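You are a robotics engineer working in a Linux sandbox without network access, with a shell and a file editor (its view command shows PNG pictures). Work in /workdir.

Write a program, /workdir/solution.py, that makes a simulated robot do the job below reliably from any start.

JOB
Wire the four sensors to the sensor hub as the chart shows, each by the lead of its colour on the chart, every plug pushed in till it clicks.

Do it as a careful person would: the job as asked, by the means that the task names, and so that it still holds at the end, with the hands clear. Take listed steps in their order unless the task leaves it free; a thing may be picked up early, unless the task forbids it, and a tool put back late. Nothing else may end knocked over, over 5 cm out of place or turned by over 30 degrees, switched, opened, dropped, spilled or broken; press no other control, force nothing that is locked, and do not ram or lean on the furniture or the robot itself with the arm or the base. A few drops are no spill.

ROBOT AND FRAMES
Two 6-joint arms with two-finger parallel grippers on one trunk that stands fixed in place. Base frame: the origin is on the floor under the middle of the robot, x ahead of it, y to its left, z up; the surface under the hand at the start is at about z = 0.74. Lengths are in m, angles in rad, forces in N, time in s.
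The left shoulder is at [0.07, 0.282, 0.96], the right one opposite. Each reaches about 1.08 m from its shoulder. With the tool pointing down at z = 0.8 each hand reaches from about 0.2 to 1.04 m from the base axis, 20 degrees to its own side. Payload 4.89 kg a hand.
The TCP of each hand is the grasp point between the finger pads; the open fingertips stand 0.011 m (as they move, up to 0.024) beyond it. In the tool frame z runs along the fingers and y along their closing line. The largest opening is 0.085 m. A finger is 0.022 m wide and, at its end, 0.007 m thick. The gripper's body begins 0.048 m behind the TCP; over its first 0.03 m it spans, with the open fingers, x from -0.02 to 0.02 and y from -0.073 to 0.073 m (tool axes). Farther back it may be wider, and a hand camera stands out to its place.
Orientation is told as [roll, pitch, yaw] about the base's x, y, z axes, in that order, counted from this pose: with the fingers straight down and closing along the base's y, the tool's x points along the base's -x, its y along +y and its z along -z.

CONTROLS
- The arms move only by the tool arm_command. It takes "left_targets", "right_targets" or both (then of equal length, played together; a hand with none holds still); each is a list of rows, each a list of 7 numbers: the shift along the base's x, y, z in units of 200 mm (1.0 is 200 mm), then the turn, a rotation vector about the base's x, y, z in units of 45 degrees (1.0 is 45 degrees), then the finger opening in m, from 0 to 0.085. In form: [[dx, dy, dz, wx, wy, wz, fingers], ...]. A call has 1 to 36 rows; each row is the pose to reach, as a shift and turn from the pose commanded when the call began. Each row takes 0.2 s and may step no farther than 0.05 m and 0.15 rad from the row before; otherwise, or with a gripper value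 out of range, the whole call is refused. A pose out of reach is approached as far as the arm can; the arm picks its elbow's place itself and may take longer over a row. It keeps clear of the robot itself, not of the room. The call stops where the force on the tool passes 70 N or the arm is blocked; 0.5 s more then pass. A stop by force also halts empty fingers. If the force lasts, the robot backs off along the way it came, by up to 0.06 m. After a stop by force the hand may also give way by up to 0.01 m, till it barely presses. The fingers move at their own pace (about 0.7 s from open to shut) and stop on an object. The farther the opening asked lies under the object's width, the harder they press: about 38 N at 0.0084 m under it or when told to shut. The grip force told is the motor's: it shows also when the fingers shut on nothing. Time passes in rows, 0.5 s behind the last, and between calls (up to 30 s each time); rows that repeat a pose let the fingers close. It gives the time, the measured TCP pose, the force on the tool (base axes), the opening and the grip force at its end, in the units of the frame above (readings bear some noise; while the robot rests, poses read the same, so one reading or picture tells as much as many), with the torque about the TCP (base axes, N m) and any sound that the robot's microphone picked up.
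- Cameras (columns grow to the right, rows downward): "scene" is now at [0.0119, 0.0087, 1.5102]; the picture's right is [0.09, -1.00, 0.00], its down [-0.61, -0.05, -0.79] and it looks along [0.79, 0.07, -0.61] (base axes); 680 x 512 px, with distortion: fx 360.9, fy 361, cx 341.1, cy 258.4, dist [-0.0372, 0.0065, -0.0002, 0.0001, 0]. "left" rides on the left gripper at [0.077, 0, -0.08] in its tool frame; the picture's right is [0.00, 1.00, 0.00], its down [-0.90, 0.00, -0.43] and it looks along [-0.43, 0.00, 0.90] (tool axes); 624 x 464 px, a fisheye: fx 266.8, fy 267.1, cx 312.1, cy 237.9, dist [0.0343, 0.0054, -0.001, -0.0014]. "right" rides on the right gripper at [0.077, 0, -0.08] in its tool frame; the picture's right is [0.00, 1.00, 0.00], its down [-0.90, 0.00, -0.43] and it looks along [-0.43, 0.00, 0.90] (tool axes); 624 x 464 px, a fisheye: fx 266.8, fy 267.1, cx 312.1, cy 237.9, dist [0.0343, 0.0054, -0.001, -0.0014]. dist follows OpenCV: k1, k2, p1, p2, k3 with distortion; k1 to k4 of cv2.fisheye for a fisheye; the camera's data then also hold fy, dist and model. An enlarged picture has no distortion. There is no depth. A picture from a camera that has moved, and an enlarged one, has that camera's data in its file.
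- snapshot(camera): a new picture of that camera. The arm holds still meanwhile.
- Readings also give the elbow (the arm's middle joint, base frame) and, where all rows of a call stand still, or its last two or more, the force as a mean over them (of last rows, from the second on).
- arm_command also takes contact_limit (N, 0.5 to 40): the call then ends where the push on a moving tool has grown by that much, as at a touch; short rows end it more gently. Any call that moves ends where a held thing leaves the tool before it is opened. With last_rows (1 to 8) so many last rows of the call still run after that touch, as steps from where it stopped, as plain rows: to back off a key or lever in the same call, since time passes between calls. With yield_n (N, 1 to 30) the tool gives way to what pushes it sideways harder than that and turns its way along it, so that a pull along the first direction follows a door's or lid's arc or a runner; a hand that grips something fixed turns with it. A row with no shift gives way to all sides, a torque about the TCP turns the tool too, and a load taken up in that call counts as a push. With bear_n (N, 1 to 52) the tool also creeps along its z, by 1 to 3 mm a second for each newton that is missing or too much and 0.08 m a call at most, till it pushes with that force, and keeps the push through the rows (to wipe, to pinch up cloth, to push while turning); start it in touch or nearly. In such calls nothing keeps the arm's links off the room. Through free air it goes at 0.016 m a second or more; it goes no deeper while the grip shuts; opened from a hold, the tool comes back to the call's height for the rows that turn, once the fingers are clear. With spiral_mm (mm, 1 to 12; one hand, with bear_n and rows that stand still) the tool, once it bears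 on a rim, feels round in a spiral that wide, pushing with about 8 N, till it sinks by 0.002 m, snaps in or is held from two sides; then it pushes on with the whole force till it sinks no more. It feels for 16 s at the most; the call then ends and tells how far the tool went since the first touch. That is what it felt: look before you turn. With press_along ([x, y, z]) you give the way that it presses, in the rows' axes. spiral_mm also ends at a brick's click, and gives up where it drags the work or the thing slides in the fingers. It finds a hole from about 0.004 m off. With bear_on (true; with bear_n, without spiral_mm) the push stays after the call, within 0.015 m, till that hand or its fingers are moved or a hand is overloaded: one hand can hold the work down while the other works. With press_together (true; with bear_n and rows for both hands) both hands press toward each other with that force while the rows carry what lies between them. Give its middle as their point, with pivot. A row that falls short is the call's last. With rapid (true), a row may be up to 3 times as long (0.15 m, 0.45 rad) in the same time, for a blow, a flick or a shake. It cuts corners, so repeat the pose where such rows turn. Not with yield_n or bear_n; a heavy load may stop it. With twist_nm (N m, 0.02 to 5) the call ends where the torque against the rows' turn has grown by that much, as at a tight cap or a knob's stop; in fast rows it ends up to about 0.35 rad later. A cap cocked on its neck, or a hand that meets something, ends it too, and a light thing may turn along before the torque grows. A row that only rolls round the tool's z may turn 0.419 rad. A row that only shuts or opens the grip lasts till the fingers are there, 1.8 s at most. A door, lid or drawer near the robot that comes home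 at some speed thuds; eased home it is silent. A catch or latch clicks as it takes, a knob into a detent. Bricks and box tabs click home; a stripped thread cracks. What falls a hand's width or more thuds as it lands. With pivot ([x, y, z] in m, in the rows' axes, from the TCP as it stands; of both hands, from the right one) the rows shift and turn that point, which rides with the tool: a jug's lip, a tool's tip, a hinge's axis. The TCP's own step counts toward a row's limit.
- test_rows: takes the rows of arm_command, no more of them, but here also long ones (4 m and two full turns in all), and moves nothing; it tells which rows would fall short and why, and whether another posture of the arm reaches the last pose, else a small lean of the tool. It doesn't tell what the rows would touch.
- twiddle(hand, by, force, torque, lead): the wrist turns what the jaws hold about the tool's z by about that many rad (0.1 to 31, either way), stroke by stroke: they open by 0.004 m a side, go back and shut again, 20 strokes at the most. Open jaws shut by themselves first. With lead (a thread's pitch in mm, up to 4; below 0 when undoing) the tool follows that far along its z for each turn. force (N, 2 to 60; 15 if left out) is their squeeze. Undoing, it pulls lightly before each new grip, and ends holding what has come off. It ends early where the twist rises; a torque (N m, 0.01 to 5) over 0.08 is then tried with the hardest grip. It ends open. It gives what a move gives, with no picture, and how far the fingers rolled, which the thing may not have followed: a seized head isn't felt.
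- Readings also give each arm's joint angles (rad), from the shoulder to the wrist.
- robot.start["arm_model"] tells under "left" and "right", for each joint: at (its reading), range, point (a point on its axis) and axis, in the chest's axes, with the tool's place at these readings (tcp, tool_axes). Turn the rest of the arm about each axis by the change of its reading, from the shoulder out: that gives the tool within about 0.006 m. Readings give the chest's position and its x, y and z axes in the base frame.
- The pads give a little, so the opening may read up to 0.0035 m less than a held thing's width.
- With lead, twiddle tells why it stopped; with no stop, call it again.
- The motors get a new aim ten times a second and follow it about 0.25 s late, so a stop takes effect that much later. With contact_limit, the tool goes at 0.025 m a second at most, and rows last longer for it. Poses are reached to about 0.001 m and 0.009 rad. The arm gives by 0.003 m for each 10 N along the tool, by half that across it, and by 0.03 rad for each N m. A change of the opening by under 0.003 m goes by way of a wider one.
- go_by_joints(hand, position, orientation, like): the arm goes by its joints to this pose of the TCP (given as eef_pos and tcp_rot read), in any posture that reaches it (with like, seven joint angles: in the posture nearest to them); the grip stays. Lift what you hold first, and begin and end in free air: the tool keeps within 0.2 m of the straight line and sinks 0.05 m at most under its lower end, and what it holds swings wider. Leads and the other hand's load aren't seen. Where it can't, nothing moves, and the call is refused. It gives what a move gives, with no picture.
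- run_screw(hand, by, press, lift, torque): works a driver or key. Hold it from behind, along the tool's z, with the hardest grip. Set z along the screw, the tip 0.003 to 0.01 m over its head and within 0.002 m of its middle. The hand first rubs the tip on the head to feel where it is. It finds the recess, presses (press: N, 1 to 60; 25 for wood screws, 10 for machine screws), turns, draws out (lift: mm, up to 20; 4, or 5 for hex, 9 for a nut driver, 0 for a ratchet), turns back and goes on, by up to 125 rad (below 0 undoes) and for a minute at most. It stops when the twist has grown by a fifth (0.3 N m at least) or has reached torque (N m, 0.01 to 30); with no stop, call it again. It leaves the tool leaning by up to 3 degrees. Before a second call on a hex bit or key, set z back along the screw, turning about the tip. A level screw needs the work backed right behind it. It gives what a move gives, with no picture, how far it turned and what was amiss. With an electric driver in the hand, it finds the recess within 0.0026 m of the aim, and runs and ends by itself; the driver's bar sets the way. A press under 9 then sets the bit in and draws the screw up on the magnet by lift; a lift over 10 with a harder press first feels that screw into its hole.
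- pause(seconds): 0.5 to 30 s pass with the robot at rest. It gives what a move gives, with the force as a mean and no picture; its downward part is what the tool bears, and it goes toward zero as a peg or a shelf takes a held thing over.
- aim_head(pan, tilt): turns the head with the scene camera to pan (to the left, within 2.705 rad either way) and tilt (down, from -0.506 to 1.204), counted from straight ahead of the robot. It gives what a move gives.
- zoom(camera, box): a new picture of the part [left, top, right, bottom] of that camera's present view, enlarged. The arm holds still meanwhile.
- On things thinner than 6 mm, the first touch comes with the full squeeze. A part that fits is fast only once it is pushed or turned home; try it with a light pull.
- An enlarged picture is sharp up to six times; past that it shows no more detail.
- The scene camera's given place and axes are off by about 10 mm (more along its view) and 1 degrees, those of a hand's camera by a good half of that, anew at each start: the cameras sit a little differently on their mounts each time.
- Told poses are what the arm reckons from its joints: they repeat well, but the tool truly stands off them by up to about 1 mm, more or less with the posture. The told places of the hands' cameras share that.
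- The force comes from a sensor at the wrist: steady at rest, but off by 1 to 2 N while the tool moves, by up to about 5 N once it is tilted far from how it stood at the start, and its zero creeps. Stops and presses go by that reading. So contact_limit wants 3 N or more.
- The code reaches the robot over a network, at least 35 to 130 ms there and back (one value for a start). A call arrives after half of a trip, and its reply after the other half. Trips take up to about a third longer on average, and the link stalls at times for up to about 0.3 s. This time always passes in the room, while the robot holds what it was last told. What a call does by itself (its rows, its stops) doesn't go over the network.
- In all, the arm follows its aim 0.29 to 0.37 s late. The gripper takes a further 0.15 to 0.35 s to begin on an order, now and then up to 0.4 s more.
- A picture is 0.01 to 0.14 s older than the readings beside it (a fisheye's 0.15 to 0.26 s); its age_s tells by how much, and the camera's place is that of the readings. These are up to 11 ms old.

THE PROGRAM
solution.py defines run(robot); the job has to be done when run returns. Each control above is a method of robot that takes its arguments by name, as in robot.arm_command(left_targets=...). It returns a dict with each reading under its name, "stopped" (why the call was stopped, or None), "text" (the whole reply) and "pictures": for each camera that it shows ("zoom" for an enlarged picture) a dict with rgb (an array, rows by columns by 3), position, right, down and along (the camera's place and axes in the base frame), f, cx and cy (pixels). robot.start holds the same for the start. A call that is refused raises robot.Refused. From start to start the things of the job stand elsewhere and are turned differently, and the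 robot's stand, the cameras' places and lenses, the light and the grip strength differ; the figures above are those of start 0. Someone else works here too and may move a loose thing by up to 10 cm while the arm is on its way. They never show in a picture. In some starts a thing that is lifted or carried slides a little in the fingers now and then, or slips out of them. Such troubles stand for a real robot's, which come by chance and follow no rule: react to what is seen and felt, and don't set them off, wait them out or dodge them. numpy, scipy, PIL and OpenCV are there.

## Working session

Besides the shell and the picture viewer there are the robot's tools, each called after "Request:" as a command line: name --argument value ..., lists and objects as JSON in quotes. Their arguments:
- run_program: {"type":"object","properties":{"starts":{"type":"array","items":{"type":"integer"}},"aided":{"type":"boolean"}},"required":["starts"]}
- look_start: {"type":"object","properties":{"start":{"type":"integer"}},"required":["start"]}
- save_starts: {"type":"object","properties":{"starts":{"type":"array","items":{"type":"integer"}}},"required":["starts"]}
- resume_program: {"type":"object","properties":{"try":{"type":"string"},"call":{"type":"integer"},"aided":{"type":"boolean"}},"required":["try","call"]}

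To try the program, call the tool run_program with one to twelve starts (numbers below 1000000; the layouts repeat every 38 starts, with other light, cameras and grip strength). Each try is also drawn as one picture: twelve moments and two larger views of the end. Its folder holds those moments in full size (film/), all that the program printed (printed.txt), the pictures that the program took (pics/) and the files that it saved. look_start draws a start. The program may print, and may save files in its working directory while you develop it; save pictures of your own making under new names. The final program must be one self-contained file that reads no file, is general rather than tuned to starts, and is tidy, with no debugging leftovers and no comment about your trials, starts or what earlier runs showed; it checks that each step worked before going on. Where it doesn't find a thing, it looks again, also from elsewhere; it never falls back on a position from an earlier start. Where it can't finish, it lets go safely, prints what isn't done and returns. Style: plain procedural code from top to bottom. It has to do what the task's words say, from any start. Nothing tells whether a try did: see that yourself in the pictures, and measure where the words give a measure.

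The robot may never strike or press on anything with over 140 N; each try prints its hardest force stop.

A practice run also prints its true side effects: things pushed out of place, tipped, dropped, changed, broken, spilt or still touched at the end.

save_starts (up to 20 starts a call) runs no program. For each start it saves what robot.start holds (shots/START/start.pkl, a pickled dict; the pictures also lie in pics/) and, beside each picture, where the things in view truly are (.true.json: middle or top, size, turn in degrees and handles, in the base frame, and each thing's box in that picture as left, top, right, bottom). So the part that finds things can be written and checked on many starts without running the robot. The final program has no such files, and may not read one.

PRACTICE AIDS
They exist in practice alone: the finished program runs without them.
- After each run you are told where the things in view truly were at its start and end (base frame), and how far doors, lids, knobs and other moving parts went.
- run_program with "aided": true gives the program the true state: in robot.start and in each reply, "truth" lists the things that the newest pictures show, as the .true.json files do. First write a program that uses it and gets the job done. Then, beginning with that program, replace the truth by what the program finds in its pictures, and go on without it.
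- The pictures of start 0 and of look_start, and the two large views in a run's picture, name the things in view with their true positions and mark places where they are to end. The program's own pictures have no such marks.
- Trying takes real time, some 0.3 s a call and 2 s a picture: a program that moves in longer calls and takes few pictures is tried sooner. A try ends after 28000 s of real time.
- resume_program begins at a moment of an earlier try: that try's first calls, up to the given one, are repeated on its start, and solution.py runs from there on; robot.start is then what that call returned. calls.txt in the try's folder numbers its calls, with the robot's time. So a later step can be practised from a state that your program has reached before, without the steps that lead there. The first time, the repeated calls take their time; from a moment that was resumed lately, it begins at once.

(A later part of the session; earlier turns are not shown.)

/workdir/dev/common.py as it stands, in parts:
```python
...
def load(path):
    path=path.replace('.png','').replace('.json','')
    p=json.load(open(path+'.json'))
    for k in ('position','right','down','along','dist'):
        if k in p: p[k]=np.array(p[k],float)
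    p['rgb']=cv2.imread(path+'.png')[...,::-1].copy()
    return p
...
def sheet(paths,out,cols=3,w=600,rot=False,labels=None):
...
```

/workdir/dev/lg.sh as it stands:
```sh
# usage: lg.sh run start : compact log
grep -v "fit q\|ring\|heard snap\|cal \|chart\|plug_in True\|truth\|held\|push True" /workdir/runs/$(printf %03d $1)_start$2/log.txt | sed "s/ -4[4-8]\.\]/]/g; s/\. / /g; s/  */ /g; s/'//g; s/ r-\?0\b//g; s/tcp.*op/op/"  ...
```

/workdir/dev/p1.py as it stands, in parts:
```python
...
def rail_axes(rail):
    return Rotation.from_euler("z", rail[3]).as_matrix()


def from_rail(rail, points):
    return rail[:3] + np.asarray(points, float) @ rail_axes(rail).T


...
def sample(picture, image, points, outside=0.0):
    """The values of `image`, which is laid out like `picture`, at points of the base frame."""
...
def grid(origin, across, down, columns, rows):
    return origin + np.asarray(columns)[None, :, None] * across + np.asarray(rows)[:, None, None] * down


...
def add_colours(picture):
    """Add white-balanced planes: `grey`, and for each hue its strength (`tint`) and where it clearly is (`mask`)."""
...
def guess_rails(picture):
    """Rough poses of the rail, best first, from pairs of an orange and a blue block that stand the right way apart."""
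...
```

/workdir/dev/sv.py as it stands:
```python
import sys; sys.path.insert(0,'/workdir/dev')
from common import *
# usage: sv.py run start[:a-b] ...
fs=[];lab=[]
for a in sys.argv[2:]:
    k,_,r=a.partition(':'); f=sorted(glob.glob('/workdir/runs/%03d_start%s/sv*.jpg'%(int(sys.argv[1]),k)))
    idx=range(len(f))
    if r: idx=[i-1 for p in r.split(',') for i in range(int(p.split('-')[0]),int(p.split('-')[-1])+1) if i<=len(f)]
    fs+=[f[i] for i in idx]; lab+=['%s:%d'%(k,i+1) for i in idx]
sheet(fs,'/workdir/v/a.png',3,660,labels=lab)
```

Request:
run_program --starts '[0,1,2,3,26,33]'

```text
start 0: the program ran to its end; ended at 481 s after 243 calls; force stops 0; side effects: none; picture: runs/014_start0/film.png
truly, at the start (base frame, m): yellow lead middle [0.647, -0.268, 0.743]; yellow plug middle [0.61, -0.117, 0.748], turned 24.0 degrees; yellow plug middle [0.658, -0.129, 0.748], turned 6.0 degrees; green lead middle [0.638, 0.184, 0.743]; green plug middle [0.621, 0.03, 0.748], turned 179.0 degrees; green plug middle [0.667, 0.046, 0.748], turned 3.0 degrees; red lead middle [0.739, -0.173, 0.743]; red plug middle [0.671, -0.033, 0.748], turned 19.0 degrees; red plug middle [0.72, -0.034, 0.748], turned 19.0 degrees; blue lead middle [0.7, 0.28, 0.743]; blue plug middle [0.725, 0.126, 0.748], turned -166.0 degrees; blue plug middle [0.763, 0.155, 0.748], turned 18.0 degrees
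truly, at the end (base frame, m): yellow lead middle [0.676, 0.16, 0.765]; yellow plug middle [0.799, 0.309, 0.794], turned -109.0 degrees; yellow plug middle [0.799, 0.018, 0.794], turned 112.0 degrees; green lead middle [0.688, 0.067, 0.772]; green plug middle [0.8, 0.195, 0.794], turned -75.0 degrees; green plug middle [0.799, -0.054, 0.794], turned 19.0 degrees; red lead middle [0.69, -0.068, 0.771]; red plug middle [0.799, -0.195, 0.794], turned -107.0 degrees; red plug middle [0.8, 0.054, 0.793], turned 125.0 degrees; blue lead middle [0.665, -0.193, 0.764]; blue plug middle [0.799, -0.31, 0.793], turned -62.0 degrees; blue plug middle [0.799, -0.09, 0.793], turned 78.0 degrees
seated 8 steps 13 carries 5 moves 0 pushes 8 t 480

start 1: the program ran to its end; ended at 531 s after 257 calls; force stops 0; side effects: none; picture: runs/014_start1/film.png
truly, at the start (base frame, m): yellow lead middle [0.625, -0.046, 0.728]; yellow plug middle [0.651, 0.105, 0.748], turned -22.0 degrees; yellow plug middle [0.691, 0.072, 0.748], turned -22.0 degrees; green lead middle [0.664, 0.422, 0.743]; green plug middle [0.688, 0.268, 0.748], turned -163.0 degrees; green plug middle [0.727, 0.297, 0.748], turned -164.0 degrees; red lead middle [0.811, -0.133, 0.743]; red plug middle [0.777, 0.019, 0.748], turned 5.0 degrees; red plug middle [0.824, 0.007, 0.748], turned 5.0 degrees; blue lead middle [0.763, 0.334, 0.743]; blue plug middle [0.751, 0.179, 0.748], turned -176.0 degrees; blue plug middle [0.796, 0.198, 0.748], turned 4.0 degrees
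truly, at the end (base frame, m): yellow lead middle [0.726, 0.261, 0.764]; yellow plug middle [0.85, 0.409, 0.793], turned -102.0 degrees; yellow plug middle [0.85, 0.118, 0.793], turned 91.0 degrees; green lead middle [0.739, 0.167, 0.771]; green plug middle [0.85, 0.295, 0.794], turned -73.0 degrees; green plug middle [0.849, 0.046, 0.794], turned 6.0 degrees; red lead middle [0.741, 0.034, 0.77]; red plug middle [0.85, -0.095, 0.793], turned -115.0 degrees; red plug middle [0.85, 0.154, 0.794], turned 116.0 degrees; blue lead middle [0.715, -0.094, 0.764]; blue plug middle [0.849, -0.21, 0.793], turned 48.0 degrees; blue plug middle [0.85, 0.01, 0.793], turned 91.0 degrees
seated 8 steps 14 carries 6 moves 1 pushes 8 t 531 draw carry@71

start 2: the program ran to its end; ended at 559 s after 271 calls; force stops 0; side effects: none; picture: runs/014_start2/film.png
truly, at the start (base frame, m): yellow lead middle [0.679, -0.224, 0.743]; yellow plug middle [0.699, -0.069, 0.748], turned 3.0 degrees; yellow plug middle [0.739, -0.097, 0.748], turned -16.0 degrees; green lead middle [0.619, 0.206, 0.722]; green plug middle [0.654, 0.059, 0.748], turned -156.0 degrees; green plug middle [0.691, 0.095, 0.748], turned -151.0 degrees; red lead middle [0.806, -0.116, 0.743]; red plug middle [0.784, 0.035, 0.748], turned -175.0 degrees; red plug middle [0.831, 0.025, 0.748], turned 7.0 degrees; blue lead middle [0.827, 0.248, 0.743]; blue plug middle [0.789, 0.11, 0.748], turned 153.0 degrees; blue plug middle [0.837, 0.103, 0.748], turned -26.0 degrees
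truly, at the end (base frame, m): yellow lead middle [0.726, 0.212, 0.765]; yellow plug middle [0.85, 0.36, 0.793], turned -98.0 degrees; yellow plug middle [0.85, 0.068, 0.793], turned 93.0 degrees; green lead middle [0.739, 0.117, 0.772]; green plug middle [0.849, 0.245, 0.794], turned -61.0 degrees; green plug middle [0.849, -0.004, 0.794], turned 56.0 degrees; red lead middle [0.747, -0.019, 0.774]; red plug middle [0.85, 0.104, 0.793], turned -89.0 degrees; red plug middle [0.849, -0.145, 0.794], turned 114.0 degrees; blue lead middle [0.716, -0.161, 0.765]; blue plug middle [0.849, -0.259, 0.793], turned 157.0 degrees; blue plug middle [0.849, -0.039, 0.793], turned 79.0 degrees
seated 8 steps 15 carries 6 moves 2 pushes 8 t 558 draw carry@255

start 3: the program ran to its end; ended at 588 s after 282 calls; force stops 0; side effects: none; picture: runs/014_start3/film.png
truly, at the start (base frame, m): yellow lead middle [0.641, -0.153, 0.744]; yellow plug middle [0.621, 0.001, 0.748], turned -20.0 degrees; yellow plug middle [0.671, -0.016, 0.748], turned -165.0 degrees; green lead middle [0.656, 0.297, 0.744]; green plug middle [0.615, 0.147, 0.748], turned 174.0 degrees; green plug middle [0.661, 0.157, 0.748], turned 176.0 degrees; red lead middle [0.638, -0.073, 0.743]; red plug middle [0.661, 0.081, 0.748], turned -10.0 degrees; red plug middle [0.701, 0.053, 0.748], turned 161.0 degrees; blue lead middle [0.694, 0.302, 0.745]; blue plug middle [0.747, 0.161, 0.748], turned 22.0 degrees; blue plug middle [0.784, 0.188, 0.748], turned 33.0 degrees
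truly, at the end (base frame, m): yellow lead middle [0.676, 0.262, 0.766]; yellow plug middle [0.799, 0.41, 0.794], turned -113.0 degrees; yellow plug middle [0.8, 0.118, 0.794], turned 105.0 degrees; green lead middle [0.689, 0.167, 0.773]; green plug middle [0.799, 0.295, 0.794], turned 25.0 degrees; green plug middle [0.799, 0.046, 0.794], turned 22.0 degrees; red lead middle [0.696, 0.028, 0.778]; red plug middle [0.799, 0.154, 0.794], turned -89.0 degrees; red plug middle [0.8, -0.095, 0.793], turned 144.0 degrees; blue lead middle [0.683, -0.089, 0.775]; blue plug middle [0.799, -0.209, 0.793], turned -94.0 degrees; blue plug middle [0.799, 0.011, 0.793], turned -92.0 degrees
seated 8 steps 16 carries 5 moves 2 pushes 8 t 587 take@229

start 26: the program ran to its end; ended at 541 s after 259 calls; force stops 0; side effects: none; picture: runs/014_start26/film.png
truly, at the start (base frame, m): yellow lead middle [0.603, -0.344, 0.704]; yellow plug middle [0.649, -0.204, 0.748], turned -27.0 degrees; yellow plug middle [0.68, -0.248, 0.748], turned -36.0 degrees; green lead middle [0.654, 0.171, 0.742]; green plug middle [0.699, 0.022, 0.748], turned -154.0 degrees; green plug middle [0.733, 0.056, 0.748], turned -154.0 degrees; red lead middle [0.737, -0.315, 0.743]; red plug middle [0.781, -0.166, 0.748], turned -23.0 degrees; red plug middle [0.816, -0.2, 0.748], turned -23.0 degrees; blue lead middle [0.822, 0.093, 0.743]; blue plug middle [0.769, -0.031, 0.748], turned 132.0 degrees; blue plug middle [0.793, -0.046, 0.748], turned -46.0 degrees
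truly, at the end (base frame, m): yellow lead middle [0.726, 0.062, 0.764]; yellow plug middle [0.85, 0.21, 0.793], turned -95.0 degrees; yellow plug middle [0.85, -0.082, 0.793], turned 95.0 degrees; green lead middle [0.739, -0.036, 0.77]; green plug middle [0.85, 0.095, 0.793], turned 42.0 degrees; green plug middle [0.85, -0.154, 0.793], turned 82.0 degrees; red lead middle [0.741, -0.167, 0.769]; red plug middle [0.849, -0.295, 0.793], turned -105.0 degrees; red plug middle [0.85, -0.046, 0.793], turned 110.0 degrees; blue lead middle [0.718, -0.315, 0.765]; blue plug middle [0.849, -0.41, 0.793], turned 3.0 degrees; blue plug middle [0.849, -0.19, 0.793], turned 77.0 degrees
seated 8 steps 14 carries 6 moves 1 pushes 8 t 540 draw carry@72

start 33: the program ran to its end; ended at 525 s after 257 calls; force stops 0; side effects: none; picture: runs/014_start33/film.png
truly, at the start (base frame, m): yellow lead middle [0.629, -0.196, 0.745]; yellow plug middle [0.611, -0.047, 0.749], turned -3.0 degrees; yellow plug middle [0.655, -0.061, 0.748], turned 166.0 degrees; green lead middle [0.667, 0.29, 0.743]; green plug middle [0.636, 0.137, 0.748], turned 177.0 degrees; green plug middle [0.683, 0.151, 0.748], turned 177.0 degrees; red lead middle [0.72, -0.187, 0.743]; red plug middle [0.754, -0.034, 0.748], turned 145.0 degrees; red plug middle [0.785, -0.066, 0.748], turned -17.0 degrees; blue lead middle [0.708, 0.172, 0.743]; blue plug middle [0.695, 0.016, 0.748], turned -154.0 degrees; blue plug middle [0.729, 0.05, 0.748], turned 26.0 degrees
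truly, at the end (base frame, m): yellow lead middle [0.677, 0.167, 0.769]; yellow plug middle [0.8, 0.018, 0.793], turned -86.0 degrees; yellow plug middle [0.8, 0.31, 0.793], turned 90.0 degrees; green lead middle [0.688, 0.066, 0.774]; green plug middle [0.799, 0.195, 0.794], turned -29.0 degrees; green plug middle [0.799, -0.054, 0.794], turned 48.0 degrees; red lead middle [0.695, -0.072, 0.779]; red plug middle [0.8, 0.054, 0.794], turned -90.0 degrees; red plug middle [0.799, -0.195, 0.794], turned -118.0 degrees; blue lead middle [0.672, -0.17, 0.765]; blue plug middle [0.799, -0.31, 0.793], turned -78.0 degrees; blue plug middle [0.799, -0.089, 0.793], turned 67.0 degrees
seated 8 steps 14 carries 5 moves 1 pushes 8 t 524
```

```bash
cd /workdir && python dev/sv.py 14 3:3-8,10,13-17 2:12-15 33:4,5,12-14 && sh dev/lg.sh 14 3 | grep -v "lane\|SURVEY\|under {}" | sed -n 12,42p
```

```text
 142.4 take True short 3.6 op 2.4
 168.7 carried True left
 172.7 carry green to 0.45
 179.8 cable [ -6 -91 -52.] (array([-13., -89., -52.]), array([-28., -92., -52.]), move c0.99 t-277 w18 lean-0 roll0 h10, off 15)
 189.4 take True short 2.1 op 3.3
 213.6 carried True left
 217.6 under {yellow: [red]}
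 217.6 choose (blue [-127 -216 ] h5, right, chain encoder)
 224.6 close (blue [-128 -217 ] h4 r1, PROPER c1.33 t0 w22 lean13 roll-0 h4)
 229.3 take False short 16.7 op 22.5
 235.7 choose (blue [-127 -216 ] h5, right, chain encoder)
 242.9 close (blue [-128 -217 ] h4 r1, move c4.59 t12 w28 lean-0 roll0 h-19)
 250.6 take True short 1.9 op 15.3
 257.4 laid at [ -83 -199.1 -30.3]
 261.2 under {yellow: [red]}
 261.2 choose (blue [-147 -152 ] h20, right, hub 6)
 267.9 close (blue [-147 -152 ] h21 r1, PROPER c0.00 t0 w28 lean13 roll0 h21)
 276.0 take True short 2.1 op 15.3
 292.7 choose (blue [ -83 -213 ] h-62, right, chain encoder)
 299.3 close (blue [ -85 -213 ] h-62, PROPER c0.00 t0 w28 lean11 roll0 h-62)
 307.9 take True short 1.9 op 15.9
 325.2 carry yellow to 0.16
 329.8 cable [-220 -557 -52.] (array([-218., -549., -52.]), array([-215., -549., -52.]), move c0.13 t-277 w18 lean-0 roll0 h-110, off 3)
 339.6 take True short 1.7 op 3.9
 364.8 carried True right
 369.6 choose (yellow [-69 226.] h15, left, feed eye)
 374.8 close (yellow [-70 226.] h15 r1, PROPER c0.00 t0 w28 lean12 roll0 h15)
 382.6 take True short 2.1 op 15.6
 398.3 choose (yellow [-82 158.] h-17, left, hub 3)
 403.7 close (yellow [-83 158.] h-16 r1, PROPER c0.00 t0 w28 lean12 roll0 h-16)
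 411.5 take True short 1.7 op 15.6
```

View /workdir/v/a.png

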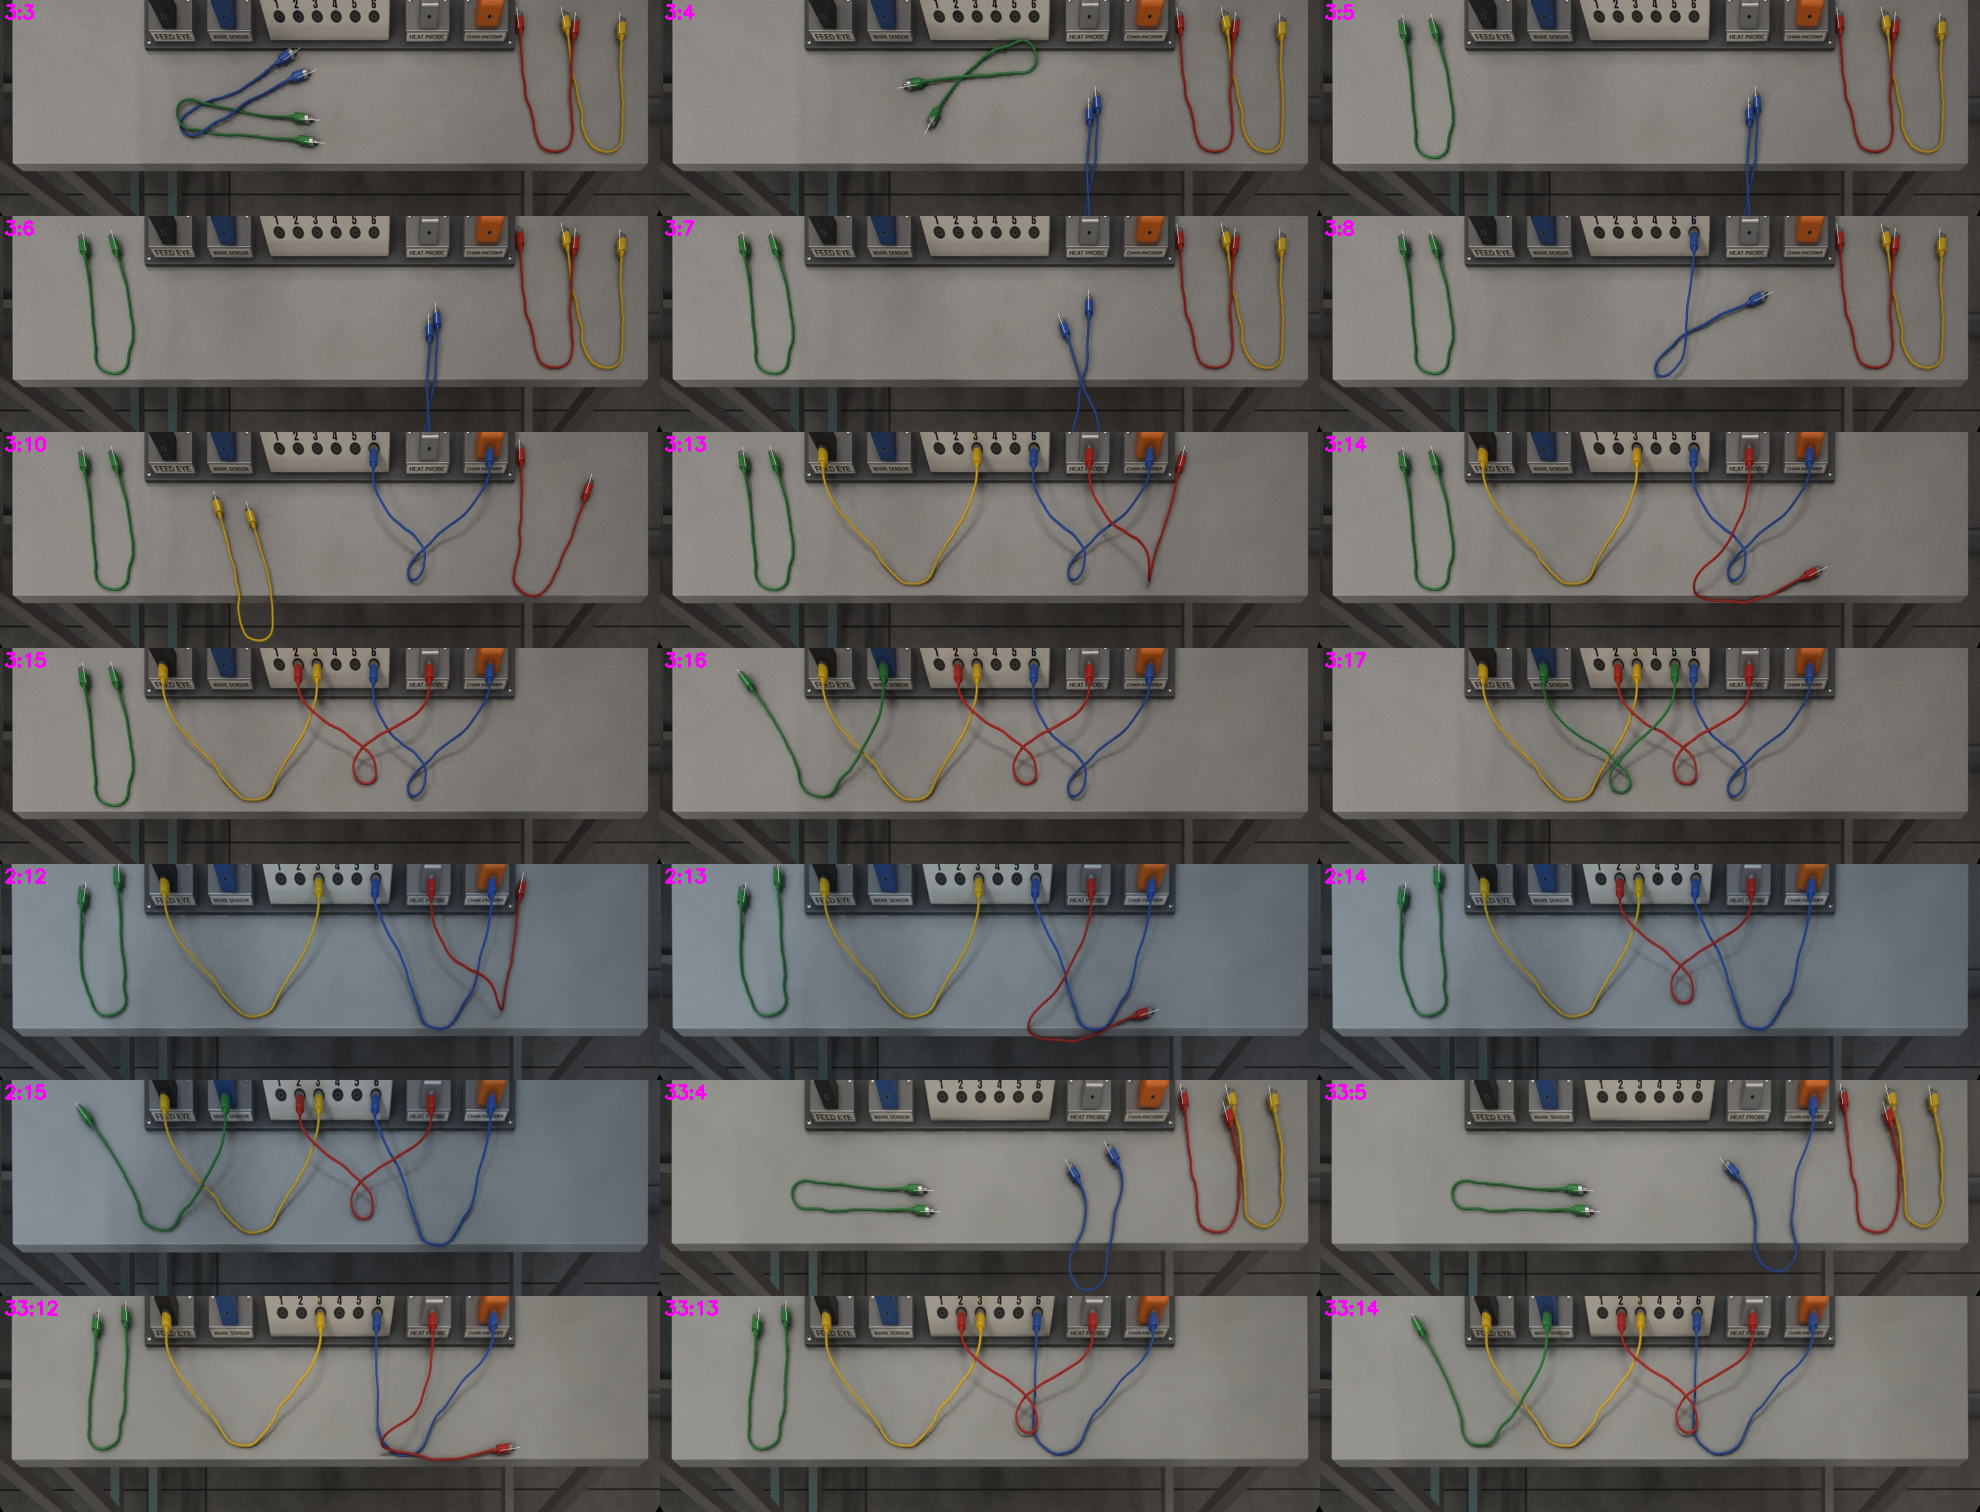

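```bash
cd /workdir && python - <<'E'
import sys; sys.path.insert(0,'dev')
from common import *
for f in ('p1','p2','p3'): exec(open('dev/%s.py'%f).read())
ims=[]
for k in range(38):
    p=add_colours(load('shots/%d/pics/000_scene.png'%k))
    g=guess_rails(p)[0]; g[3]=0
    G = grid(from_rail(g, [0, 0, -0.05]), -rail_axes(g)[:, 1], -rail_axes(g)[:, 0], np.arange(-0.49, 0.49, 0.0025), np.arange(-0.02, 0.33, 0.0025))
    im=sample(p,p['rgb'],G)[...,::-1].astype(float); im=np.clip(im*140/np.median(im),0,255).astype(np.uint8)
    ims.append(im)
sheet(ims,'v/a.png',5,392)
E
```

```text
(no output)
```

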